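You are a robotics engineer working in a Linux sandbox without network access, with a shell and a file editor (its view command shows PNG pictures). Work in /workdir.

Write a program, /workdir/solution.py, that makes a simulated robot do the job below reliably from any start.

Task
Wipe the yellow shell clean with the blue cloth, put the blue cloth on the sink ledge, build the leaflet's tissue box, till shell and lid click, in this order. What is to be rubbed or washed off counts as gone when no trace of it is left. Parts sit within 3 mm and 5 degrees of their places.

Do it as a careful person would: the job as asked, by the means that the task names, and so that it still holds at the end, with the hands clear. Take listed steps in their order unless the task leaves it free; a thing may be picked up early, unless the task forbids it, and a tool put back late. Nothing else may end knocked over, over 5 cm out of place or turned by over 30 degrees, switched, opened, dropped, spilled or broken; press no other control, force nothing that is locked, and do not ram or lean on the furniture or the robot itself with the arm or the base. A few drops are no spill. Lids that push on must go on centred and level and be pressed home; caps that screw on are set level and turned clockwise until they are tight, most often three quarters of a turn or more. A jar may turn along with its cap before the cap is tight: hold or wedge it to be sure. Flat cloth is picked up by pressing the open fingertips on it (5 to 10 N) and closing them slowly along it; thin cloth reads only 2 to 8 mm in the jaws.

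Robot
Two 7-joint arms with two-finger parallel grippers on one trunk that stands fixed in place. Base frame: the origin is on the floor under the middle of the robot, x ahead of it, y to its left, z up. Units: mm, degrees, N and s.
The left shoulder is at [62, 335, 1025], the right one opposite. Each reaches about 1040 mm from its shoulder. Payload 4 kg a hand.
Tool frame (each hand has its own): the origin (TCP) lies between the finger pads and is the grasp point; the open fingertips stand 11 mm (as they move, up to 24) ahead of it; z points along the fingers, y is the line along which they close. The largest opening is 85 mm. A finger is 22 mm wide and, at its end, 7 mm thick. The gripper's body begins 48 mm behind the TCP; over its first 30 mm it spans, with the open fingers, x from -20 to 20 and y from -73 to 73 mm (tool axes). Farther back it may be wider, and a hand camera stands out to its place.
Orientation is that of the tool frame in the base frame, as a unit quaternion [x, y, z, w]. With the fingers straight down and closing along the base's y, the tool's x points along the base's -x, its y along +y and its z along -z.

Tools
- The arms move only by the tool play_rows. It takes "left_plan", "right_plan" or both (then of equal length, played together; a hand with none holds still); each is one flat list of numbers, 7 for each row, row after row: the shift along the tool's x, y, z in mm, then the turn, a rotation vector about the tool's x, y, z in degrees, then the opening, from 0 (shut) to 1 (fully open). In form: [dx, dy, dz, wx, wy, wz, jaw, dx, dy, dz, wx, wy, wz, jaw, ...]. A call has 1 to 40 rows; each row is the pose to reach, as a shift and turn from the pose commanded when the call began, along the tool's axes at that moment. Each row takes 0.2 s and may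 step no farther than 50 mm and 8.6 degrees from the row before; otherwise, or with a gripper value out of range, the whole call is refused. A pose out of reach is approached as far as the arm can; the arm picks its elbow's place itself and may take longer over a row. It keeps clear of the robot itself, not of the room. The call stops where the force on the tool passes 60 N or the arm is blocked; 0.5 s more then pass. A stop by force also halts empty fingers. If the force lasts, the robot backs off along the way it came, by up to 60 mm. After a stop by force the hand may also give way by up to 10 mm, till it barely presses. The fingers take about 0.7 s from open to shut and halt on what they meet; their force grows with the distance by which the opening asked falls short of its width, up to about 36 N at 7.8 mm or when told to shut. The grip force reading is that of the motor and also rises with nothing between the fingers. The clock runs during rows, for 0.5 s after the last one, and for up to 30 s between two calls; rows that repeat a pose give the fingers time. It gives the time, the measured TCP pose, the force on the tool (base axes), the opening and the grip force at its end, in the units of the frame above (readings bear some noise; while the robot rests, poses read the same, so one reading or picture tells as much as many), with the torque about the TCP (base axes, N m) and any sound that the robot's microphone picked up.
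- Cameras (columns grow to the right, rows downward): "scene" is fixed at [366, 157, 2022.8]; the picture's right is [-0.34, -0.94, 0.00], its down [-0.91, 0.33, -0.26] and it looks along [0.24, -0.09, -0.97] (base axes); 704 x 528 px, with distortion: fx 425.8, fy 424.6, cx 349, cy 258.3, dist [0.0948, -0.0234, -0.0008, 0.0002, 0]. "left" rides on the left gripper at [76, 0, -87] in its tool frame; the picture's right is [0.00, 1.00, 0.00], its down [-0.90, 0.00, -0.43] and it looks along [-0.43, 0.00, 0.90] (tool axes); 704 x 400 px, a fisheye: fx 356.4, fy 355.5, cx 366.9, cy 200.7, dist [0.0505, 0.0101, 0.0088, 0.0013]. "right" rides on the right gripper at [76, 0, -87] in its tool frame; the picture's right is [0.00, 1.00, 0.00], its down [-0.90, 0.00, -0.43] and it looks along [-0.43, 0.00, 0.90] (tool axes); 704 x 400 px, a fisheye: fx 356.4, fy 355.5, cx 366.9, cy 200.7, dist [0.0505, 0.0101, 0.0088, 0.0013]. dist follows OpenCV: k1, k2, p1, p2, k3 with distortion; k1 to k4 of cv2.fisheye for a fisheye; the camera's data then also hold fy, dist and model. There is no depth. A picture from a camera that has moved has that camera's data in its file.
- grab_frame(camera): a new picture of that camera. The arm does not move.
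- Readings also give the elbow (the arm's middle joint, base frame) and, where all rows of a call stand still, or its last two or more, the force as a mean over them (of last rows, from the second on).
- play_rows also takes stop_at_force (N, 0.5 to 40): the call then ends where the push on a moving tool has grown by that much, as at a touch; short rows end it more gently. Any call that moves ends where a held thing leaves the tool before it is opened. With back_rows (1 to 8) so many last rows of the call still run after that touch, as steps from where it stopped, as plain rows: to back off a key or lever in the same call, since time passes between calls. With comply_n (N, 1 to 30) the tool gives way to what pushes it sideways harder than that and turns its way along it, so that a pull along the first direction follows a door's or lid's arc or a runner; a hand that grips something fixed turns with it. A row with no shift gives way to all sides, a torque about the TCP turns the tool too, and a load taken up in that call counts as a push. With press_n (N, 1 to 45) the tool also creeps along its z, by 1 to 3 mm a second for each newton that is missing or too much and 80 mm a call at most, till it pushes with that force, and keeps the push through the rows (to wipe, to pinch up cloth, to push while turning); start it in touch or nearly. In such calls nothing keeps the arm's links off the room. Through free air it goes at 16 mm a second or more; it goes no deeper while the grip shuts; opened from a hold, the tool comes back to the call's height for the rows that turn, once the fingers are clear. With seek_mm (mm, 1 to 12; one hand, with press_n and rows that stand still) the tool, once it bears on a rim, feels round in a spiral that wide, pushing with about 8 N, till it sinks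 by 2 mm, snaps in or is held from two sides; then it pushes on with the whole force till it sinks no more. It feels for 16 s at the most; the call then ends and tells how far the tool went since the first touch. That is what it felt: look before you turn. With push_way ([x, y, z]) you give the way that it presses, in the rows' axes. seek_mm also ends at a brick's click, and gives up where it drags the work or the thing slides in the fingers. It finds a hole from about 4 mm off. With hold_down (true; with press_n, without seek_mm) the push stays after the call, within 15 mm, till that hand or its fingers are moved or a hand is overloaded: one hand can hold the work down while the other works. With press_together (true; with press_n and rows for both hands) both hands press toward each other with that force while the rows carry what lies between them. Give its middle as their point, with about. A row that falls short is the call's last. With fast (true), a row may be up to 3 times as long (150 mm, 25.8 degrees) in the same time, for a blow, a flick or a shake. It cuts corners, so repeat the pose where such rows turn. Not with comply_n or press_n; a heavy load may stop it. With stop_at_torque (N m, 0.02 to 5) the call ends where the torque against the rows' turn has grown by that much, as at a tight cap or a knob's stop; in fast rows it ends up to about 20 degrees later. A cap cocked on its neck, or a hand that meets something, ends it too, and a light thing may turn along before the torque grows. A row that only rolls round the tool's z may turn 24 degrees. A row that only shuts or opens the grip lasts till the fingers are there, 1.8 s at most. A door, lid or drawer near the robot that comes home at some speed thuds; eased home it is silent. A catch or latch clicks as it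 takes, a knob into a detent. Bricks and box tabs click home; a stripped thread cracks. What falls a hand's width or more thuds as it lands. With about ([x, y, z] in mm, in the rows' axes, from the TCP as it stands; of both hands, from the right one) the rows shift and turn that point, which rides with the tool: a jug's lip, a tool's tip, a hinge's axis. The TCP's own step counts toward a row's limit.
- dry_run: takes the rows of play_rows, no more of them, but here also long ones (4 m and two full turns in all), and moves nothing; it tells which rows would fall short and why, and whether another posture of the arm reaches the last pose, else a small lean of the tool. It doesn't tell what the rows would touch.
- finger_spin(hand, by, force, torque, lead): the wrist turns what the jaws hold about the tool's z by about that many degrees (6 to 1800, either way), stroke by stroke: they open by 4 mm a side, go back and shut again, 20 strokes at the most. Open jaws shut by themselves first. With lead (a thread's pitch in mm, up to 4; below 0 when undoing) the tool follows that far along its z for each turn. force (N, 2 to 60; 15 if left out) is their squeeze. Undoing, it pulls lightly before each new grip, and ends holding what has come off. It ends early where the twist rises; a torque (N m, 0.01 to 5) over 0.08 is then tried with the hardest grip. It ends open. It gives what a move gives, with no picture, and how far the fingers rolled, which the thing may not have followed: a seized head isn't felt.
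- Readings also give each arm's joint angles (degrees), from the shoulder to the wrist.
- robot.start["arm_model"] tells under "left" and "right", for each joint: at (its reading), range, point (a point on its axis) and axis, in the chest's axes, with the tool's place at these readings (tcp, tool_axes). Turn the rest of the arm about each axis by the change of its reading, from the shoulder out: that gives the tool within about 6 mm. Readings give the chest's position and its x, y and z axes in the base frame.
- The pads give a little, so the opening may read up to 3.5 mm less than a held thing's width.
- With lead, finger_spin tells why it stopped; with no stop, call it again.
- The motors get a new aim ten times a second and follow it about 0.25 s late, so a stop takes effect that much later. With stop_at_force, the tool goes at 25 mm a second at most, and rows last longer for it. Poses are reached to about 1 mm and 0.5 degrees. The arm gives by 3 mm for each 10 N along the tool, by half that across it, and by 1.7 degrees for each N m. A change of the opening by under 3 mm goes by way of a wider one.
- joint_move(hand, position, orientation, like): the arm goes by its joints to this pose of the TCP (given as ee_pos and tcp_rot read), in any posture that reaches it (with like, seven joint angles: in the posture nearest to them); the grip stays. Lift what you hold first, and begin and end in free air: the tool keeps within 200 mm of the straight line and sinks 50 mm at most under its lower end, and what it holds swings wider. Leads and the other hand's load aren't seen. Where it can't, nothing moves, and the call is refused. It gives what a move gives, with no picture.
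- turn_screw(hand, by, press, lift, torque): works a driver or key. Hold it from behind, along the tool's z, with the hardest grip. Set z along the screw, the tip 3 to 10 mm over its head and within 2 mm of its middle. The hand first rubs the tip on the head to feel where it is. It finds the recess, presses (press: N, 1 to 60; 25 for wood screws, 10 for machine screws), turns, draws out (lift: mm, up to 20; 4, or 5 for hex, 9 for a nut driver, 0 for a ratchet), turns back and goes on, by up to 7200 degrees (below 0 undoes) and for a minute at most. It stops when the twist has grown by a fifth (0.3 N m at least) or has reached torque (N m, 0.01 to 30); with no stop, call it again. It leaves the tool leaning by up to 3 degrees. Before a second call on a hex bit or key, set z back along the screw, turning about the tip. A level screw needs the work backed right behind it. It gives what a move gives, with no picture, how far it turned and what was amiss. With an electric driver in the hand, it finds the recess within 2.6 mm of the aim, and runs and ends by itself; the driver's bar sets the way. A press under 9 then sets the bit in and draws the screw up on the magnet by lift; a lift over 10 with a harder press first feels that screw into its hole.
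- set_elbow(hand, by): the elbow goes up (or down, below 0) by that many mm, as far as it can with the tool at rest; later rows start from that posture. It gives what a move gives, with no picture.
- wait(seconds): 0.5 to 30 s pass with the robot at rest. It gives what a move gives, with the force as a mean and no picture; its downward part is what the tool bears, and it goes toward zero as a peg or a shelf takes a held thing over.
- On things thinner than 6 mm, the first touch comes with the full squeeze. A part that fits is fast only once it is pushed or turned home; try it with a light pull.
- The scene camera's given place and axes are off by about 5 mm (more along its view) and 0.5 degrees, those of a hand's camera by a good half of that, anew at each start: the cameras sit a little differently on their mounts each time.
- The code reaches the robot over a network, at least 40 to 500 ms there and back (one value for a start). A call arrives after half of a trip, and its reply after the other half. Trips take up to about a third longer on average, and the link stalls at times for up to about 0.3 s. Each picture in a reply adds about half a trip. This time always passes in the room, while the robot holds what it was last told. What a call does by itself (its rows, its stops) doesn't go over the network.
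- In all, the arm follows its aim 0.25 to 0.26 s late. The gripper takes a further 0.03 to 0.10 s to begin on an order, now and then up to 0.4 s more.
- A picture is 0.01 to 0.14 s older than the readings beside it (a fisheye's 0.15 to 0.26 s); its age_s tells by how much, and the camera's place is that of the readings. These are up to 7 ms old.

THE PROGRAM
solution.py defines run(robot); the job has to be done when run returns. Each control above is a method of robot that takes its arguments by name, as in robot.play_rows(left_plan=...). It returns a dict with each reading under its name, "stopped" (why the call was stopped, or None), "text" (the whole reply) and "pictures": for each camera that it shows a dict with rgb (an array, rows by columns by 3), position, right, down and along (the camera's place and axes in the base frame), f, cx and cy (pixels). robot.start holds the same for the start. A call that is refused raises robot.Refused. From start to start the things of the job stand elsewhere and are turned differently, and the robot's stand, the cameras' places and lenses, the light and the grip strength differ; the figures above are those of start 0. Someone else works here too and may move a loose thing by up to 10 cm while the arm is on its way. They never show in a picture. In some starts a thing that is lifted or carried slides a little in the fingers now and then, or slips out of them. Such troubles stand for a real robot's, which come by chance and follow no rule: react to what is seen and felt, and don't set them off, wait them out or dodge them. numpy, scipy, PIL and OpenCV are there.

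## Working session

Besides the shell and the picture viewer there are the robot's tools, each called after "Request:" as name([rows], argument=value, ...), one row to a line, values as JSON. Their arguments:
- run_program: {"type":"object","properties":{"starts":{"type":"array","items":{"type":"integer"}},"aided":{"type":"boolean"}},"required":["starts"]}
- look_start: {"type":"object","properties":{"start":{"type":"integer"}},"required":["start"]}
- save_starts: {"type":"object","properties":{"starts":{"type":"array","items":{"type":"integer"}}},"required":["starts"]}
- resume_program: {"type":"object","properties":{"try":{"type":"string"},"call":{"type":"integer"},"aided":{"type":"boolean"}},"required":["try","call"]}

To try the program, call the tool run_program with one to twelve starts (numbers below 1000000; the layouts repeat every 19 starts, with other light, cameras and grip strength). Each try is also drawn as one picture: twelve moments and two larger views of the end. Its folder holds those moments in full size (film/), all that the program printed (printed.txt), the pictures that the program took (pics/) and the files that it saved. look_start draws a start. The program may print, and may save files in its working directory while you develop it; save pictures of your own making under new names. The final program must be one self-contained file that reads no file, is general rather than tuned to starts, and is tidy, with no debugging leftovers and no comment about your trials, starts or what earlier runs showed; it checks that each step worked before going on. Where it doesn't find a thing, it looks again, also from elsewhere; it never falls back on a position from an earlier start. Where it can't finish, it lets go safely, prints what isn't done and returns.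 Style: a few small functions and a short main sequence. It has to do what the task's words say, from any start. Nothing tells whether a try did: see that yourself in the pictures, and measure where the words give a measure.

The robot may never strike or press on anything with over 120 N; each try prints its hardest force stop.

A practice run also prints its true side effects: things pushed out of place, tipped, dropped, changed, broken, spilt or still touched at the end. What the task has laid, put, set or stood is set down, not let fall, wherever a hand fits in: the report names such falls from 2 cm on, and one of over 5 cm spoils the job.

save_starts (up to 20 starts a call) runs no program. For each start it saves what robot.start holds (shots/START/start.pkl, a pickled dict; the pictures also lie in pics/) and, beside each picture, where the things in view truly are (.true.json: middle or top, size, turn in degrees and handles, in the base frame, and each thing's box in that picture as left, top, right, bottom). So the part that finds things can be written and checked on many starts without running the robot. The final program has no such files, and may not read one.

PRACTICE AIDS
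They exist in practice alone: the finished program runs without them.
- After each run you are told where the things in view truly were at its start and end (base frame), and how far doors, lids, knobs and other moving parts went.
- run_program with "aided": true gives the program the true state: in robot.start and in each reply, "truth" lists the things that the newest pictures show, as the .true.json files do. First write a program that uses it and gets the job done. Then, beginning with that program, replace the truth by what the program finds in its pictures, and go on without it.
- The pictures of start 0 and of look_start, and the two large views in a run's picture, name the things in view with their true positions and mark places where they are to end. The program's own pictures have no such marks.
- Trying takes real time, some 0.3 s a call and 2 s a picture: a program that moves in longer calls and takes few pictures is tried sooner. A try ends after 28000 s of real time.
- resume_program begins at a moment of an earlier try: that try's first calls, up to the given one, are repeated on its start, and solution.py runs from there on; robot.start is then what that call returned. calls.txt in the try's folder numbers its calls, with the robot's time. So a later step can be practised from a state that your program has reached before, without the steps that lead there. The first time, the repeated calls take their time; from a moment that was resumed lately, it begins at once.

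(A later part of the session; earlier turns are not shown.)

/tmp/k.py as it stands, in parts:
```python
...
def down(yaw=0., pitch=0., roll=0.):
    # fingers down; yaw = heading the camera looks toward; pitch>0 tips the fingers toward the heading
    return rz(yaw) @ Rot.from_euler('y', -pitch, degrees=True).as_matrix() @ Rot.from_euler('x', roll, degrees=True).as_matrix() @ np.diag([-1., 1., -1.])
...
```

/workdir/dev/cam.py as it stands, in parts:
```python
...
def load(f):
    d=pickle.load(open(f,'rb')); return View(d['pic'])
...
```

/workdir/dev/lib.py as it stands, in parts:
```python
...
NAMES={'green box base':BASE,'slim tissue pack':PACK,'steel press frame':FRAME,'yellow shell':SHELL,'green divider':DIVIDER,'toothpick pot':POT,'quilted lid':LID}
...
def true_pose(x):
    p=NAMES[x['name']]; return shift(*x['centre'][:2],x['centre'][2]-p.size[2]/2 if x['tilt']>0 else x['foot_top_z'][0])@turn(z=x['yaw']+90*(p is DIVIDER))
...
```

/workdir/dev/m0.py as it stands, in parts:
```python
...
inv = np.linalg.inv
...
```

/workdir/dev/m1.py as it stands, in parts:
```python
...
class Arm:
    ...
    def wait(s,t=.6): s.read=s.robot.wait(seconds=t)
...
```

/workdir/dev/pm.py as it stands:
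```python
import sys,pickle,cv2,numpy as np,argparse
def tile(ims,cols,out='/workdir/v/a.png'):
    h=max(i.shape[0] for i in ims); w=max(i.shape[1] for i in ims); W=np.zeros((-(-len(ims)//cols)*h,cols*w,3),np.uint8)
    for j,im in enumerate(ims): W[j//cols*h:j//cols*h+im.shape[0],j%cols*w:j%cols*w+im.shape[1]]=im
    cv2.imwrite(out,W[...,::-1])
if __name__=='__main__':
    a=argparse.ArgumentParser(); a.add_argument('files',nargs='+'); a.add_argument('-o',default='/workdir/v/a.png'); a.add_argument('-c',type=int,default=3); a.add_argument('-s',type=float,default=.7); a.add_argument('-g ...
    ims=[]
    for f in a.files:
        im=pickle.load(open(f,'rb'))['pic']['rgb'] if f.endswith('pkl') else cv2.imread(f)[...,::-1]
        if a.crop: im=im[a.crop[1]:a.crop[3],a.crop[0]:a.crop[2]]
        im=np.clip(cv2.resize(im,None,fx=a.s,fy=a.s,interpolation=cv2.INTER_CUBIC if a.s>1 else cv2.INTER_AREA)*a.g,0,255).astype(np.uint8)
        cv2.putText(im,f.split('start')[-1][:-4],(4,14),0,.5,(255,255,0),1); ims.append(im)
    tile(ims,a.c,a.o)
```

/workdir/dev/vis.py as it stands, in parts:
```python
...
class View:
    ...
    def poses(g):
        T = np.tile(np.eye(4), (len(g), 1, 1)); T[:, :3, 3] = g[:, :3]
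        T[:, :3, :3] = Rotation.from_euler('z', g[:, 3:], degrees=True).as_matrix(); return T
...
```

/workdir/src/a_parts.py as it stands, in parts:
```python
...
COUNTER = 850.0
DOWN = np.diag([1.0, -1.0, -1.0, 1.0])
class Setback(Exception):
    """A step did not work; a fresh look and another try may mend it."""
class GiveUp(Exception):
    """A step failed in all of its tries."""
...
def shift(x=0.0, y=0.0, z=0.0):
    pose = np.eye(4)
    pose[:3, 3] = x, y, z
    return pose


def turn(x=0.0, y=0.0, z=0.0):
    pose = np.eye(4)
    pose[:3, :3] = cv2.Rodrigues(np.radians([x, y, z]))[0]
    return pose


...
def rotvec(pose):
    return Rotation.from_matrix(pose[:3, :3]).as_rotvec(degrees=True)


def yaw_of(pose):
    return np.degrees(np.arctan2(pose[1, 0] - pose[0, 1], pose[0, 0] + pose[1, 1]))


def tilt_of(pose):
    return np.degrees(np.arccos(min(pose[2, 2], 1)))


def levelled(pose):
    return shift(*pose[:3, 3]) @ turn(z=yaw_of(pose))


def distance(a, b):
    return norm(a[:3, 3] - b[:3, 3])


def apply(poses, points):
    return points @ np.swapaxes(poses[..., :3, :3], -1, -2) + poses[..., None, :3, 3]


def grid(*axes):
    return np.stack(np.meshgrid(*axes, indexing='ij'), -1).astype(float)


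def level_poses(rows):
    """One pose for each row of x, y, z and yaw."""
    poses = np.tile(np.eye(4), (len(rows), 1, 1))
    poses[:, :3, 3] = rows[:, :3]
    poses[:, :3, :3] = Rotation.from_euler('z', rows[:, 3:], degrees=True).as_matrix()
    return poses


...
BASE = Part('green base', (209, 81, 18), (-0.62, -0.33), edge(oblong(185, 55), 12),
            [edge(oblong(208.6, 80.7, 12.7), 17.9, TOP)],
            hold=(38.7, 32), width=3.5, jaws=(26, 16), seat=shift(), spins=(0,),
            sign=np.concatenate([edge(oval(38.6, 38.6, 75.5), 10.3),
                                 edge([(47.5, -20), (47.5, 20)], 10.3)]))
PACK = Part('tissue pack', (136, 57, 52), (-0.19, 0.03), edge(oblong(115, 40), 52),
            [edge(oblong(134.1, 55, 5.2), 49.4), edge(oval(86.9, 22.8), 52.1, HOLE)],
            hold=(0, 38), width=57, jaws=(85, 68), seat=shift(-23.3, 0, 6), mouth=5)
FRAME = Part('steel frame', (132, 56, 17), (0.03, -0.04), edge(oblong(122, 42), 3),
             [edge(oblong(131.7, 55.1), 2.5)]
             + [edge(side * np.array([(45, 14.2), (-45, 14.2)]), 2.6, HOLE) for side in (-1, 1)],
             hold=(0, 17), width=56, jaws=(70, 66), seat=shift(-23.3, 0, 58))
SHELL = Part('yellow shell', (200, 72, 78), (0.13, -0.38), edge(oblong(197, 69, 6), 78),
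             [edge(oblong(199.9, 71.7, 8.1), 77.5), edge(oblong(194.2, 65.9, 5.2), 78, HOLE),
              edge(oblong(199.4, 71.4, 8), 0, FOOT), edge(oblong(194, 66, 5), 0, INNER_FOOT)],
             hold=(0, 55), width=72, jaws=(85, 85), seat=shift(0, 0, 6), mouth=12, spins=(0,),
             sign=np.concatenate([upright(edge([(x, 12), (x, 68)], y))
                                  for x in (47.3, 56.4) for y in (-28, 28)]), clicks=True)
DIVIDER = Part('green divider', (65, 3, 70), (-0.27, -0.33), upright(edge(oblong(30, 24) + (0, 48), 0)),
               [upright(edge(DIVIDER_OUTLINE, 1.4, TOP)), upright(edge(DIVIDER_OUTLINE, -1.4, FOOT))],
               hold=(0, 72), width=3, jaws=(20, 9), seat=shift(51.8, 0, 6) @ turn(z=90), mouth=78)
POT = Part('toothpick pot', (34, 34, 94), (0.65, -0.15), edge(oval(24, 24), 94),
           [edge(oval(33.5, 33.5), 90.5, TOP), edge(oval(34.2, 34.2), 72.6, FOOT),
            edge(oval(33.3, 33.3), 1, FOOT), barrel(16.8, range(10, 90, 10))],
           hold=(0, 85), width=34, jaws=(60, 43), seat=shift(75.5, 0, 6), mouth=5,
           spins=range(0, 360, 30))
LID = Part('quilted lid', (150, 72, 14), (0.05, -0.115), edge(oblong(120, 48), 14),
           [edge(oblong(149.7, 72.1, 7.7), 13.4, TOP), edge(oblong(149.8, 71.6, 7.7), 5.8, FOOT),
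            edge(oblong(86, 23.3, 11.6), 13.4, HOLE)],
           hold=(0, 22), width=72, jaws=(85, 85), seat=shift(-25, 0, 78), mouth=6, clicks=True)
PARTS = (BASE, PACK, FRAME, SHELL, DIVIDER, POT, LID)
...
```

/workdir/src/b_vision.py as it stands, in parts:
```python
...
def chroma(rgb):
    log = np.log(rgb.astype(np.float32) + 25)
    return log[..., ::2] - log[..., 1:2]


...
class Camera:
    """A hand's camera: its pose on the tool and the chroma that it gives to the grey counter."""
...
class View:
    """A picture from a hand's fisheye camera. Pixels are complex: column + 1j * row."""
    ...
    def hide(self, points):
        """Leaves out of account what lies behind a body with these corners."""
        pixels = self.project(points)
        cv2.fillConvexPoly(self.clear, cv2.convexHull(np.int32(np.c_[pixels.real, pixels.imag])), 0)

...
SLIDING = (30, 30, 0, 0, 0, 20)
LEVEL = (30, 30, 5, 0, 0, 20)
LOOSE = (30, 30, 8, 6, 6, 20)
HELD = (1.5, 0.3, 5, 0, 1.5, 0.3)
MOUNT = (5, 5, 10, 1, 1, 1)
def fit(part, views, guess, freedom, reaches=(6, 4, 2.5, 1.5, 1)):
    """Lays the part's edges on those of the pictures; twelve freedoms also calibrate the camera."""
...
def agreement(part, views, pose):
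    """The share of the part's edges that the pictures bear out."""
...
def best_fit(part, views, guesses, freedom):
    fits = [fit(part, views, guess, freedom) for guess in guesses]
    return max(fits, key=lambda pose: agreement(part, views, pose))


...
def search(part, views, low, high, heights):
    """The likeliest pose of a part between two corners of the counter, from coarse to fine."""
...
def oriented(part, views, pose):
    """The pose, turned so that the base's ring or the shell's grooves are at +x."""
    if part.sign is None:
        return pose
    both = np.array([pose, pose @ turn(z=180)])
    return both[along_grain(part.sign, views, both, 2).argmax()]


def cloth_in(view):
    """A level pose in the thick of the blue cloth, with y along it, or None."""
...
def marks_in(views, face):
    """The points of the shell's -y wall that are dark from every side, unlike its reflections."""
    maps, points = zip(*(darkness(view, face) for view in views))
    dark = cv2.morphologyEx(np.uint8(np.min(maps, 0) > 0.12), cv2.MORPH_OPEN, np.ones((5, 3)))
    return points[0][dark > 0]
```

```bash
cd /workdir/src; sed -i "s/(65, 3, 70), (-0.27, -0.33)/(65, 3, 70), (-0.33, -0.33)/" a_parts.py
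cat > c_arm.py <<'EOF'
# ---------------------------------------------------------------- moving

WRIST, REACH = 309.5, 722.0      # from the TCP back to the wrist; from the shoulder to the wrist
CLEAR = COUNTER + 115            # nothing on the work area stands as high as this


class Arm:
    def __init__(self, robot, side):
        self.robot, self.side, self.reading = robot, side, robot.start
        self.sign = 1 if side == 'left' else -1
        self.shoulder = np.array([60.0, 330 * self.sign, 1025])
        self.rest = shift(380, 400 * self.sign, 1120) @ DOWN
        self.camera = Camera(robot.start['pictures'][side], self.pose)
        self.opening, self.holding, self.clicked = 85, False, False

    def read(self, name):
        return np.array(self.reading[f'{self.side}_{name}'], float)

    @property
    def pose(self):
        pose = shift(*self.read('ee_pos'))
        pose[:3, :3] = Rotation.from_quat(self.read('tcp_rot')).as_matrix()
        return pose

    def wrist(self, pose):
        return pose[:3, 3] - WRIST * pose[:3, 2] - self.shoulder

    def excess(self, pose):
        """By how much a pose is out of reach."""
        return norm(self.wrist(pose)) - REACH

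    def heading(self, pose):
        x, y, _ = self.wrist(pose)
        return np.degrees(np.arctan2(y, x))

    def twist(self, pose):
        """The roll of the wrist at a pose."""
        return (yaw_of(pose @ DOWN) - self.heading(pose) + 180) % 360 - 180

    def handier(self, pose):
        """The pose or its half turn, whichever twists the wrist less."""
        return min(pose, pose @ turn(z=180), key=lambda p: abs(self.twist(p)))

    def leaned(self, pose, pivot=None):
        """The pose, leaned outward about a point till it is in reach."""
        pivot = pose[:3, 3] if pivot is None else pivot[:3, 3]
        for _ in range(60):
            if self.excess(pose) <= 0:
                break
            axis = turn(z=self.heading(pose))[:3, 1]
            pose = shift(*pivot) @ turn(*-axis) @ shift(*-pivot) @ pose
        return pose

    def facing(self, point, gap, pitch=0):
        """The pose that sets the camera a gap from a point; at a pitch of 25 it looks down."""
        return self.leaned(point @ DOWN @ turn(y=pitch) @ shift(0.43 * gap - 76, 0, 87 - 0.9 * gap), point)

    def take_reply(self, reply):
        self.reading = reply
        self.clicked |= any('snap' in line or 'click' in line
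                            for line in reply['text'].splitlines() if line.startswith('heard'))
        if self.holding and (self.read('grip_width') < 1 or 'left the tool' in (reply['stopped'] or '')):
            self.holding = False
            raise Setback('it slipped out of the fingers')
        return reply['stopped']

    def play(self, rows, **options):
        plan = {f'{self.side}_plan': np.ravel(rows).astype(float).tolist()}
        return self.take_reply(self.robot.play_rows(**plan, **options))

    def follow(self, goals, step=30, still=0, **options):
        """Goes through poses in straight lines; tells what stopped it, if anything."""
        start = last = self.pose
        path = []
        for goal in goals:
            offset, angles = goal[:3, 3] - last[:3, 3], rotvec(inv(last) @ goal)
            shares = np.linspace(0, 1, int(max(norm(offset) / step, norm(angles) / 8)) + 2)[1:]
            path += [shift(*offset * s) @ last @ turn(*angles * s) for s in shares]
            last = goal
        path += [last] * still
        for i in range(0, len(path), 40):
            steps = [inv(start) @ pose for pose in path[i:i + 40]]
            stop = self.play([[*s[:3, 3], *rotvec(s), self.opening / 85] for s in steps], **options)
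            if stop:
                return stop
            start = start @ steps[-1]

    def feel(self, goal, force=4, step=4):
        """Goes slowly toward a pose; tells whether it touched something on the way."""
        return bool(self.follow([goal], step, stop_at_force=force))

    def rise(self, height, step=15):
        self.follow([self.leaned(shift(z=height) @ self.pose)], step)

    def travel(self, goal, height=CLEAR + 25):
        """Up to a height, across and down to a pose, rolling the wrist the way that it can go."""
        def numbers(pose):
            yaw = self.heading(pose) + self.twist(pose)
            return np.r_[pose[:3, 3], rotvec(pose @ DOWN @ turn(z=-yaw))[:2], yaw]

        start, end = numbers(self.pose), numbers(goal)
        corners = [start, *(np.r_[n[:2], max(n[2], height), n[3:]] for n in (start, end)), end]
        path = []
        for a, b in zip(corners, corners[1:]):
            count = int(np.ceil(max(norm((b - a)[:3]) / 29, norm((b - a)[3:]) / 7.5)))
            path += [self.leaned(shift(*n[:3]) @ turn(*n[3:5]) @ turn(z=n[5]) @ DOWN)
                     for n in np.linspace(a, b, count + 1)[1:]]
        if self.follow(path) or distance(self.pose, goal) > 25:
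            raise Setback('the arm did not get there')

    def settle(self, goal):
        """Takes out the last millimetre that the joints' friction leaves."""
        for _ in range(6):
            offset, angles = goal[:3, 3] - self.pose[:3, 3], rotvec(inv(self.pose) @ goal)
            if norm(offset[:2]) + 1.5 * abs(angles[2]) < 0.5 and abs(offset[2]) < 1.5 and norm(angles) < 0.6:
                return
            self.follow([shift(*0.7 * offset) @ self.pose @ turn(*0.7 * angles)], still=3)

    def unfold(self):
        """Takes the rest pose, in the posture from which the work area is reached."""
        like = [-self.sign * self.heading(self.rest), 25, 0, 75, 0, 80, -self.sign * self.twist(self.rest)]
        self.take_reply(self.robot.joint_move(
            hand=self.side, position=self.rest[:3, 3].tolist(), orientation=[1.0, 0.0, 0.0, 0.0], like=like))

    def park(self):
        if distance(self.pose, self.rest) > 30:
            self.travel(self.rest)

    def grip(self, opening):
        """Opens or shuts the jaws; gives the width that they then read."""
        self.opening, self.holding = opening, False
        self.play([[0, 0, 0, 0, 0, 0, opening / 85]])
        return self.read('grip_width')

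    def press(self, force):
        self.play([[0, 0, 0, 0, 0, 0, self.opening / 85]] * 5, press_n=force)

    def ease(self):
        """Takes the push off what the hand has pressed on."""
        for _ in range(4):
            push = self.read('wrist_force')[2]
            if push > 3:
                self.rise(0.35 * push)

    def look(self, pose=None):
        """A view from a pose, or from where the hand is."""
        if pose is not None:
            self.travel(pose)
        self.take_reply(self.robot.wait(seconds=0.8))
        picture = self.robot.grab_frame(camera=self.side)['pictures'][self.side]
        return View(picture, self.camera, self.pose, float(self.read('grip_width')))


EOF
cat > d_job.py <<'EOF'
# ---------------------------------------------------------------- planning

# Boxes, as their lowest and highest corners, that have to be free of other parts.
HAND_ROOM = [((-22, -75, -120), (22, 75, -45)), ((0, -35, -130), (105, 35, -62))]
BUILD_ROOM = [((-125, -80, -1), (125, 80, 200))]
WIPE_ROOM = [((-125, -190, -1), (125, 75, 200)), ((-110, -300, 45), (110, 0, 200))]
PINCH = shift(0, 34.5, 58) @ DOWN


def clearance(boxes, frames, points):
    """How near points come to boxes, for one frame or each of many; below zero inside."""
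    local = apply(inv(frames), points)
    return np.min([np.maximum(low - local, local - high).max(-1).min(-1)
                   for low, high in np.array(boxes)], 0)


def squared(grip, hold):
    """A part's pose in the tool, once the pads have centred it and turned it square."""
    off = grip @ hold
    return shift(off[0, 3], 0, off[2, 3]) @ turn(y=rotvec(off)[1]) @ inv(hold)


def rubbing(face, x, z, gap):
    """The cloth hand, slanting down at the shell's -y wall, its fingertips a gap from (x, z)."""
    return face @ shift(x, -36 - gap, z) @ turn(x=60) @ turn(z=90) @ DOWN @ shift(z=-24)


class Bench:
    """The two arms and what is known of the counter."""

    def __init__(self, robot):
        self.arms = self.left, self.right = Arm(robot, 'left'), Arm(robot, 'right')
        self.poses, self.built = {}, []
        self.ledge = self.cloth = self.low = self.high = None

    def use(self, arm):
        """Gives the work area over to one arm."""
        (self.left if arm is self.right else self.right).park()
        return arm

    def nearest(self, pose):
        return min(self.arms, key=lambda arm: arm.excess(pose @ DOWN))

    def others(self, part):
        return np.vstack([apply(pose, p.body) for p, pose in self.poses.items() if p is not part])

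    def plan(self, part, start, goal):
        """The best (arm, start, hold) to carry a part to a goal in one grasp, or None."""
        others, options = self.others(part), []
        starts = [start @ turn(z=spin) for spin in part.spins]
        least = max(self.nearest(start).excess(start @ shift(z=30) @ part.holds[0]), 0)
        for arm, pose, hold in ((a, p, h) for a in self.arms for p in starts for h in part.holds):
            excess = arm.excess(shift(z=30) @ pose @ hold)
            if excess > least + 20:
                continue
            pick = arm.leaned(pose @ hold)
            place = goal @ inv(squared(inv(pick) @ pose, hold))
            twist = max(abs(arm.twist(pick)), abs(arm.twist(place)))
            stretch = arm.excess(shift(z=part.mouth + 15) @ place)
            if twist < 140 and stretch < -3:
                fingers = ((-12, -part.jaws[0] / 2 - 22, -45), (12, part.jaws[0] / 2 + 22, 22))
                room = clearance([fingers, *HAND_ROOM], pick, others)
                askew = abs((inv(pose) @ pick)[2, 1]) * 100
                cost = (max(excess, -40) + max(stretch, -40) / 2 + max(twist - 70, 0) / 2
                        + 5 * askew - 8 * min(room, 12))
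                options.append((cost, (arm, pose, hold)))
        return min(options, key=lambda option: option[0])[1] if options else None

    def free_spot(self, part, room, usable, yaws=range(0, 360, 15)):
        """A usable place for a part on the work area, with room round it and near the robot."""
        spots = level_poses(grid(*(np.arange(a, b, 20) for a, b in zip(self.low + 45, self.high)),
                                 [COUNTER], yaws).reshape(-1, 4))
        corners = apply(spots, part.body)[..., :2]
        spots = spots[((corners > self.low + 20) & (corners < self.high)).all((1, 2))]
        away = norm(spots[:, :2, 3] - (self.low[0] + 130, 20), axis=1)
        merit = np.minimum(clearance(room, spots, self.others(part)), 30) - 0.06 * away
        for spot in spots[np.argsort(-merit)]:
            if usable(spot):
                return spot
        raise GiveUp(f'there is no place for the {part.name}')

    # ------------------------------------------------------------ finding things

    def overview(self, arm, x, y, gap=430):
        point = shift(x, y, COUNTER)
        return self.use(arm).look(arm.facing(point @ turn(z=arm.heading(point @ DOWN) / 2), gap, 25))

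    def find_cloth(self, x, y):
        for dx, dy in ((0, 0), (120, 0), (-60, 220), (150, 260)):
            self.cloth = cloth_in(self.overview(self.right, x + dx, y + dy))
            if self.cloth is not None:
                return self.cloth
        raise GiveUp('the cloth is not to be seen')

    def overviews(self):
        """Views of the whole counter from the ledge to the parts board."""
        x, y = self.low
        return [self.overview(arm, x + dx, y + dy)
                for arm, dy in ((self.right, 170), (self.left, 600)) for dx in (130, 300)]

    def spot(self, part, views, middle, span):
        """Searches views for a part round a point; tells whether it was there."""
        heights = {COUNTER, COUNTER + (22 if part in (FRAME, LID) else 8)}
        if self.built:
            heights.add(COUNTER + part.seat[2, 3])
        pose = search(part, views, middle - span, middle + span, sorted(heights))
        if agreement(part, views, pose) < 0.4:
            return False
        self.poses[part] = oriented(part, views, pose if tilt_of(pose) > 4 else levelled(pose))
        return True

    def spot_anywhere(self, part, views):
        return self.spot(part, views, self.low + (240, 400), np.array([240, 480]))

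    def find(self, part, near):
        """Looks for a part afresh, near a pose first, then from elsewhere and all over."""
        arm, middle = self.nearest(near), near[:2, 3]
        for offsets in (((-20, -70), (30, 70)), ((-110, 30), (90, -30))):
            views = [self.overview(arm, *(middle + offset), 340) for offset in offsets]
            if self.spot(part, views, middle, 170):
                return
        if not self.spot_anywhere(part, self.overviews()):
            raise GiveUp(f'the {part.name} is not to be seen')

    def calibrate(self, arm):
        """Finds how the camera sits on the hand, from the shell seen at several turns of the wrist."""
        top = shift(*self.poses[SHELL][:3, 3]) @ shift(z=SHELL.size[2])
        top = top @ turn(z=arm.heading(top @ DOWN))
        mount, pose = arm.camera.mount, self.poses[SHELL]
        views = [self.use(arm).look(arm.facing(top @ shift(y=y) @ turn(z=yaw), gap, pitch))
                 for y, yaw, gap, pitch in ((0, 100, 240, 0), (90, 0, 230, 0), (0, 0, 290, 25),
                                            (-90, 0, 230, 0), (0, -100, 240, 0))]
        pose = fit(SHELL, views, pose, SLIDING + MOUNT, (14, 10, 7, 5, 3, 2, 1.5, 1, 1))
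        if min(agreement(SHELL, [view], pose) for view in views) < 0.45:
            arm.camera.mount = mount
            raise Setback('the views of the shell disagree')
        self.poses[SHELL] = oriented(SHELL, views, pose)

    def survey(self):
        """Finds the cloth on its ledge and all parts, and sets the bounds of the work area."""
        for arm in self.arms:
            arm.unfold()
        self.ledge = shift(*self.find_cloth(470, -440)[:3, 3])
        self.low = self.ledge[:2, 3] + (-57, 125)
        views = self.overviews()
        for view in views[1::2]:
            view.camera.white = np.median(chroma(view.rgb[60:300, 150:550]), (0, 1))
        for part in (SHELL, BASE, PACK, POT, LID, FRAME, DIVIDER):
            near = self.poses[LID] if part is DIVIDER else shift(*self.low + (200, 350))
            if not (self.spot(part, views, near[:2, 3], 170) if part is DIVIDER
                    else self.spot_anywhere(part, views)):
                self.find(part, near)
            if part is SHELL:
                for arm in self.arms:
                    self.persist(SHELL, lambda: self.calibrate(arm))
        self.high = np.array([self.low[0] + 420, self.poses[DIVIDER][1, 3] - 60])

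    def locate(self, arm, part, hold):
        """Measures a part from across and from just above its grasp, where the hand then stays."""
        above = shift(y=hold[1, 3], z=part.size[2] + 32) @ shift(*-hold[:3, 3]) @ hold
        guess = self.poses[part]
        over = shift(*guess[:3, 3]) @ turn(z=yaw_of(guess) + 90) @ shift(z=part.size[2] + 85)
        views = [self.use(arm).look(arm.leaned(arm.handier(over @ DOWN) @ shift(10), guess))]
        pose = fit(part, views, guess, SLIDING, (10, 6, 4, 2.5, 1.5))
        views.append(arm.look(arm.leaned(pose @ above, pose @ hold)))
        pose = best_fit(part, views, [pose, fit(part, views, pose, LEVEL)], LOOSE)
        if tilt_of(pose) < 2.5:
            pose = fit(part, views, levelled(pose), LEVEL, (2.5, 1.5, 1))
        if min(agreement(part, [view], pose) for view in views) < 0.45:
            raise Setback('it is not where it was')
        if part is POT:
            pose = pose @ turn(z=yaw_of(guess) - yaw_of(pose))
        self.poses[part] = oriented(part, views, pose)
        return self.poses[part]

    def inspect(self, arm):
        """Measures the box as far as it is built; gives the views."""
        anchor = SHELL if SHELL in self.built else BASE
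        box = self.poses[BASE]
        top = box @ shift(z=anchor.seat[2, 3] + anchor.size[2])
        if abs(arm.twist(top @ DOWN)) > 90:
            top = top @ turn(z=180)
        views = [self.use(arm).look(arm.leaned(top @ shift(x, y, 105) @ DOWN, top))
                 for x, y in ((20, 18), (-15, -18))]
        for view in views:
            for part in self.built[self.built.index(anchor) + 1:]:
                if anchor is BASE or part in (POT, LID):
                    view.hide(apply(box @ part.seat, part.body))
        pose = fit(anchor, views, box @ anchor.seat, SLIDING, (10, 6, 4, 2.5, 1.5, 1))
        if agreement(anchor, views, pose) < 0.45:
            self.find(anchor, box)
            pose = levelled(self.poses[anchor])
        box = shift(*pose[:2, 3], COUNTER) @ turn(z=yaw_of(pose))
        self.poses.update({part: box @ part.seat for part in self.built})
        return views

    def in_hand(self, arm, part, grip):
        """The part's pose in the tool, seen anew since it may have slid down."""
        if part in (BASE, DIVIDER):
            return grip
        views = [arm.look()]
        pose = best_fit(part, views, [shift(z=-z) @ arm.pose @ grip for z in range(0, 28, 7)], HELD)
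        return inv(arm.pose) @ pose if agreement(part, views, pose) > 0.5 else grip

    # ------------------------------------------------------------ handling parts

    def persist(self, part, step, tries=6):
        """Repeats a step after each setback, with the hands clear and the part found again."""
        for _ in range(tries):
            try:
                return step()
            except Setback as setback:
                print(f'{part.name}: {setback}; trying again')
                busy = [arm for arm in self.arms if arm.opening < 85]
                near = busy[0].pose if busy else self.poses[part]
                self.let_go()
                self.find(part, near)
        raise GiveUp(f'the {part.name} could not be handled')

    def let_go(self):
        """Sets down what the hands still hold and raises them."""
        for arm in self.arms:
            if arm.holding:
                arm.holding = False
                arm.feel(shift(z=COUNTER + 26 - arm.pose[2, 3]) @ arm.pose)
            if arm.opening < 85:
                arm.grip(min(arm.read('grip_width') + 12, 85))
                arm.rise(max(CLEAR + 25 - arm.pose[2, 3], 5))
                arm.grip(85)

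    def grasp(self, arm, part, pose, hold):
        """Closes the hand on a part from just above it; gives the part's pose in the tool."""
        goal = arm.leaned(pose @ hold)
        arm.grip(part.jaws[0] if not hold[1, 3] else BASE.jaws[0])
        above = goal @ shift(z=hold[2, 3] - part.size[2] - 30)
        arm.follow([above], 10)
        arm.settle(above)
        if arm.feel(goal, 6, 6) and distance(arm.pose, goal) > 4:
            raise Setback('the fingers met something')
        arm.settle(goal)
        grip = squared(inv(arm.pose) @ pose, hold)
        if abs(arm.grip(0) - (BASE.width if hold[1, 3] else part.width)) > 2.5:
            raise Setback('the grasp missed')
        return grip

    def fetch(self, part, goal):
        """Picks a part up so that it can go to a goal, by way of another place if need be."""
        for _ in range(4):
            start = self.poses[part]
            plan = self.plan(part, start, goal)
            if plan is None:
                room = [(-part.size / 2 - 45, part.size / 2 + (45, 45, 200))]
                self.bring(part, self.free_spot(part, room, lambda spot: self.plan(part, start, spot)
                                                and self.plan(part, spot, goal)))
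                continue
            arm, self.poses[part], hold = plan
            if part is not BASE and self.built:
                self.inspect(arm)
            pose = self.locate(arm, part, hold)
            if distance(pose, start) < 25 and abs(yaw_of(inv(plan[1]) @ pose)) < 20:
                grip = self.grasp(arm, part, pose, hold)
                arm.holding = True
                arm.rise(28, 7)
                return arm, grip
        raise Setback('it keeps changing its place')

    def carry(self, arm, part, grip, goal):
        """Takes the held part to high above a goal."""
        over = shift(z=CLEAR + 12 - goal[2, 3]) @ goal @ inv(grip)
        arm.travel(arm.leaned(over), over[2, 3])
        return self.in_hand(arm, part, grip)

    def set_down(self, arm, part, grip, goal):
        grip = self.carry(arm, part, grip, goal)
        arm.travel(arm.leaned(shift(z=35) @ goal @ inv(grip)), 0)
        arm.feel(arm.leaned(shift(z=-12) @ goal @ inv(grip)))
        self.release(arm, part, goal)

    def release(self, arm, part, pose):
        arm.grip(part.jaws[1])
        self.poses[part] = pose
        arm.rise(pose[2, 3] + part.size[2] + 40 - arm.pose[2, 3])
        arm.grip(85)

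    def bring(self, part, goal):
        arm, grip = self.fetch(part, goal)
        self.set_down(arm, part, grip, goal)

    # ------------------------------------------------------------ wiping

    def marks(self):
        """The dirtier long wall of the shell, as the turn that makes it -y, and the marks on it."""
        arm, found = self.nearest(self.poses[SHELL]), []
        for spin in (0, 180):
            face = self.poses[SHELL] @ turn(z=spin)
            views = [self.use(arm).look(arm.leaned(arm.handier(face @ shift(0, -y, z) @ DOWN),
                                                   face @ shift(z=40)))
                     for y, z in ((140, 160), (205, 150))]
            face = fit(SHELL, views, face, SLIDING)
            if agreement(SHELL, views, face) < 0.4:
                raise Setback('it is not where it was')
            found.append((turn(z=spin), marks_in(views, face)))
        return max(found, key=lambda wall: len(wall[1]))

    def present(self, spin):
        """Stands the shell where the left hand can hold it and the right one wipe the dirty wall."""
        def usable(face):
            return (self.left.excess(shift(z=50) @ face @ PINCH) < -10
                    and -400 < self.right.excess(rubbing(face, 0, 38, 60)) < -60)

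        face = self.free_spot(SHELL, WIPE_ROOM, usable, range(-45, 16, 15))
        self.bring(SHELL, face @ spin)
        hold = inv(face @ spin) @ self.left.handier(face @ PINCH)
        pose = self.locate(self.left, SHELL, hold)
        if distance(pose, face) > 20 or abs(yaw_of(inv(face @ spin) @ pose)) > 20:
            raise Setback('it is not where it was put')
        self.grasp(self.left, SHELL, pose, hold)
        return pose @ spin

    def take_cloth(self):
        arm = self.right
        for _ in range(4):
            view = arm.look(arm.facing(self.cloth, 260, 15))
            cloth = cloth_in(view)
            if cloth is None:
                raise Setback('the cloth is not where it was')
            self.cloth = cloth
            arm.grip(51)
            arm.travel(arm.leaned(shift(z=50) @ cloth @ DOWN))
            arm.feel(shift(z=-55) @ arm.pose, 3, 3)
            arm.play([[0, 0, 0, 0, 0, 0, jaw] for jaw in np.r_[0.6, np.linspace(0.6, 0, 11), 0, 0]], press_n=8)
            arm.opening = 0
            arm.rise(60)
            arm.holding = arm.read('grip_width') > 1.5
            if arm.holding:
                return
            arm.grip(85)
        raise Setback('the cloth did not come up')

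    def rub(self, face, marks):
        arm = self.right
        low = np.min([*marks, (-30, 0, 30)], 0) - (20, 0, 2)
        high = np.max([*marks, (30, 0, 46)], 0) + (20, 0, 0)
        (left, _, bottom), (right, _, top) = np.clip([low, high], (-80, -99, 24), (80, 99, 60))
        arm.travel(rubbing(face, 0, 45, 100), CLEAR + 150)
        arm.follow([rubbing(face, 0, 38, 40)], 15)
        if not arm.feel(rubbing(face, 0, 38, -5), 5):
            raise Setback('the cloth did not touch it')
        middle = (bottom + top) / 2
        strokes = ((left, middle), (left, bottom), (right, bottom), (right, top), (left, top),
                   (left, middle), (right, middle), (0, middle))
        for _ in range(3):
            gap = -36 - (inv(face) @ arm.pose @ shift(z=24))[1, 3]
            arm.follow([rubbing(face, x, z, gap) for x, z in strokes], 15, press_n=6,
                       push_way=(inv(arm.pose) @ face)[:3, 1].tolist())
        arm.follow([rubbing(face, 0, 45, 100)], 15)

    def lay_cloth(self):
        """Lays the hanging cloth along the ledge, foot first."""
        arm = self.right
        arm.travel(self.ledge @ shift(0, 45, 150) @ DOWN, CLEAR + 150)
        arm.follow([self.ledge @ shift(0, 40, 110) @ DOWN, self.ledge @ shift(0, -35, 50) @ DOWN], 12)
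        arm.feel(self.ledge @ shift(0, -35, 24) @ DOWN, 3)
        arm.grip(50)
        arm.rise(100)
        arm.grip(85)

    def cloth_to_ledge(self):
        """Sees to it that the cloth lies on the ledge."""
        for _ in range(5):
            try:
                if self.right.holding:
                    self.lay_cloth()
                x, y = (inv(self.ledge) @ self.find_cloth(*self.right.pose[:2, 3]))[:2, 3]
                if abs(x) < 25 and abs(y) < 70:
                    return
                self.take_cloth()
            except Setback as setback:
                print(f'blue cloth: {setback}; trying again')
                self.let_go()
        raise GiveUp('the cloth would not stay on the ledge')

    def wipe_wall(self, spin, marks):
        face = self.present(spin)
        self.take_cloth()
        self.rub(face, marks)
        self.left.grip(BASE.jaws[0])
        self.left.rise(70)
        self.left.grip(85)
        self.left.park()
        self.cloth_to_ledge()

    def wipe_shell(self):
        for wiped in range(4):
            spin, marks = self.persist(SHELL, self.marks)
            if wiped and not len(marks):
                return
            self.persist(SHELL, lambda: self.wipe_wall(spin, marks))

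    # ------------------------------------------------------------ building

    def place_base(self):
        """Stands the base where there is room and the parts from the board can be put in."""
        def usable(box):
            return all(self.plan(part, self.poses[part], box @ part.seat) for part in (DIVIDER, LID, FRAME))

        box = self.poses[BASE]
        inside = (apply(box, BASE.body)[:, :2] > self.low).all()
        if not (inside and usable(box) and clearance(BUILD_ROOM, box, self.others(BASE)) > 5):
            self.bring(BASE, self.free_spot(BASE, BUILD_ROOM, usable))
        arm = self.nearest(self.poses[BASE])
        hold = inv(self.poses[BASE]) @ arm.handier(self.poses[BASE] @ shift(z=18) @ DOWN)
        if not usable(self.locate(arm, BASE, hold)):
            raise Setback('it is out of reach')

    def click(self, arm):
        """Presses ever harder till the tabs click."""
        for force in (6, 10, 13, 16, 20, 25):
            if not arm.clicked:
                arm.press(force)
        arm.ease()
        return arm.clicked

    def insert(self, arm, part, grip):
        """Lowers a part into its seat, trying round about if it catches; tells whether it went in."""
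        seat = self.poses[BASE] @ part.seat
        grip = self.carry(arm, part, grip, seat)
        arm.clicked = False
        for x, y in ((0, 0), (1.2, 0), (-1.2, 0), (0, 1.3), (0, -1.3), (2.4, 1), (-2.4, -1), (-1, 2.5), (1, -2.5)):
            goal = seat @ shift(x, y) @ inv(grip)
            if part is DIVIDER:
                goal = shift(z=max(seat[2, 3] + 82 - goal[2, 3], 0)) @ goal
            over = shift(z=max(seat[2, 3] + part.mouth + 6, CLEAR - 25) - seat[2, 3]) @ goal
            if arm.pose[2, 3] > over[2, 3] + 20:
                arm.follow([shift(z=20) @ over], 15)
            mouth = shift(z=part.mouth + 5) @ goal
            if not arm.feel(mouth, 4, 6):
                arm.settle(mouth)
                arm.feel(shift(z=-3) @ goal, 4, 3 if part.mouth < 20 else 5)
            gap = arm.pose[2, 3] - goal[2, 3]
            if gap < (40 if part is DIVIDER else 4 if part.clicks else 2.8):
                if not part.clicks or self.click(arm):
                    return True
            arm.rise(max(part.mouth + 6 - gap, 8), 5)
            grip = self.in_hand(arm, part, grip)
        return False

    def seated(self, arm, part):
        """Whether a part that has been let go sits in its place."""
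        views = self.inspect(arm)
        return True

    def fit_in(self, part):
        arm, grip = self.fetch(part, self.poses[BASE] @ part.seat)
        origin = self.poses[part]
        if not self.insert(arm, part, grip):
            self.set_down(arm, part, grip, origin)
            raise Setback('it would not go in')
        self.release(arm, part, self.poses[BASE] @ part.seat)
        self.built.append(part)
        if not self.seated(arm, part):
            self.built.remove(part)
            raise Setback('it is not in its place')

    def build(self):
        self.persist(BASE, self.place_base)
        self.built.append(BASE)
        for part in PARTS[1:]:
            self.persist(part, lambda: self.fit_in(part))


def run(robot):
    bench = Bench(robot)
    steps = [('finding the things', bench.survey), ('wiping the shell', bench.wipe_shell),
             ('putting the cloth on the ledge', bench.cloth_to_ledge), ('building the box', bench.build)]
    try:
        while steps:
            steps[0][1]()
            steps.pop(0)
    except (GiveUp, Setback, robot.Refused) as reason:
        print(f'Stopped: {reason}. Not done: {", ".join(name for name, _ in steps)}.')
    bench.let_go()
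    for arm in bench.arms:
        arm.park()
EOF
cd /workdir/dev; cat > plan_test.py <<'EOF'
from lib import *
exec(open('/workdir/src/c_arm.py').read()+open('/workdir/src/d_job.py').read())
class Rb: start=pickle.load(open('/workdir/shots/0/start.pkl','rb'))
L=pickle.load(open('layouts.pkl','rb'))
def fetch(b,part,goal,log):
    start=b.poses[part]; plan=b.plan(part,start,goal)
    if plan is None:
        room=[(-part.size/2-45,part.size/2+(45,45,200))]
        spot=b.free_spot(part,room,lambda s:b.plan(part,start,s) and b.plan(part,s,goal)); log.append('FERRY'); fetch(b,part,spot,log); plan=b.plan(part,spot,goal)
    arm,pose,hold=plan; pick=arm.leaned(pose@hold); lean=np.degrees(np.arccos(min(1,-pick[2,2])))
    log.append(part.name.split()[-1][:2]+arm.side[0].upper()+('%d'%lean if lean>1 else '')); b.poses[part]=goal
for i,T in L.items():
    t0=time.time(); b=Bench(Rb); b.poses={NAMES[n]:true_pose(x) for n,x in T.items() if n in NAMES}
    b.low=np.array(T['blue cloth']['centre'][:2])+(-57,125); b.high=np.array([b.low[0]+420,b.poses[DIVIDER][1,3]-60]); log=[]
    usable=lambda face: b.left.excess(shift(z=50)@face@PINCH)<-10 and -400<b.right.excess(rubbing(face,0,38,60))<-60
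    f=b.free_spot(SHELL,WIPE_ROOM,usable,range(-45,16,15)); log.append('W%d,%d,%d c%d'%(*f[:2,3],yaw_of(f),clearance(WIPE_ROOM,f,b.others(SHELL)))); fetch(b,SHELL,f,log)
    us=lambda box: all(b.plan(p,b.poses[p],box@p.seat) for p in (DIVIDER,LID,FRAME)); box=b.poses[BASE]
    if not(us(box) and clearance(BUILD_ROOM,box,b.others(BASE))>5):
        box=b.free_spot(BASE,BUILD_ROOM,us); log.append('B%d,%d,%d c%d'%(*box[:2,3],yaw_of(box),clearance(BUILD_ROOM,box,b.others(BASE)))); fetch(b,BASE,box,log)
    for p in PARTS[1:]: fetch(b,p,box@p.seat,log)
    print(i,' '.join(log),'%.0fs'%(time.time()-t0))
EOF
python plan_test.py
```

```text
0 W652,27,0 c-33 FERRY shR shL B612,107,0 c-53 FERRY baR1 baR paL frL shL diL poL1 liL 2s
1 W562,-83,-29 c28 shR B562,97,180 c-14 baR2 paL frL shR diL poR liL 0s
2 W512,-193,0 c14 shR B452,-53,89 c-21 baR paL frL shR diL poR liL 1s
3 W482,177,-15 c17 shL B462,-23,75 c37 baR paL frL shR diL poR liL 0s
4 W512,-193,0 c36 shR B692,147,105 c25 FERRY baR baL paL frL shL diL poL liL 0s
5 W512,-83,0 c7 shR B452,57,-90 c-23 baR paL frL shL diL poL liL 0s
6 W662,17,0 c-19 FERRY shR shL1 B662,97,180 c-36 baL4 paL9 frL FERRY shR shL1 diL FERRY poR poL liL 3s
7 W512,7,0 c29 shR B692,187,-105 c30 baL paL frL shL diL poL5 liL 0s
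8 W512,-183,0 c-5 shR B512,17,-90 c38 baL paL frL shR diL poR liL 0s
9 W462,-53,0 c14 shL B602,87,150 c30 baL paL frL shL diL poR liL 0s
10 W582,37,-29 c-19 shL B502,-103,89 c-11 baR paL frL shR diL poR liL 1s
11 W482,27,-15 c-19 shR B402,-153,-90 c17 baL paL frL shL diL poR liL 0s
12 W462,-33,0 c39 shR B402,167,-90 c35 baL paL frL shL diL poL liL 0s
13 W612,27,-29 c-19 shR B672,167,150 c28 baL paL8 frL FERRY shR shL diL FERRY poR poL liL 1s
14 W532,-83,15 c-7 shR B512,37,0 c-18 baR paL frL shL diL poR liL 2s
15 W482,7,-15 c-22 shR B482,-153,165 c32 baL paR frL shR diL poR liL 0s
16 W512,-23,0 c29 shR paL frL FERRY shL shL diL poL liL 0s
17 W562,27,0 c-19 shR B522,-133,89 c-1 baR paL frL shR diL poR liL 0s
18 W612,17,0 c-19 shR B552,217,-90 c25 baL paL7 frL shL diL poL liL 0s
```

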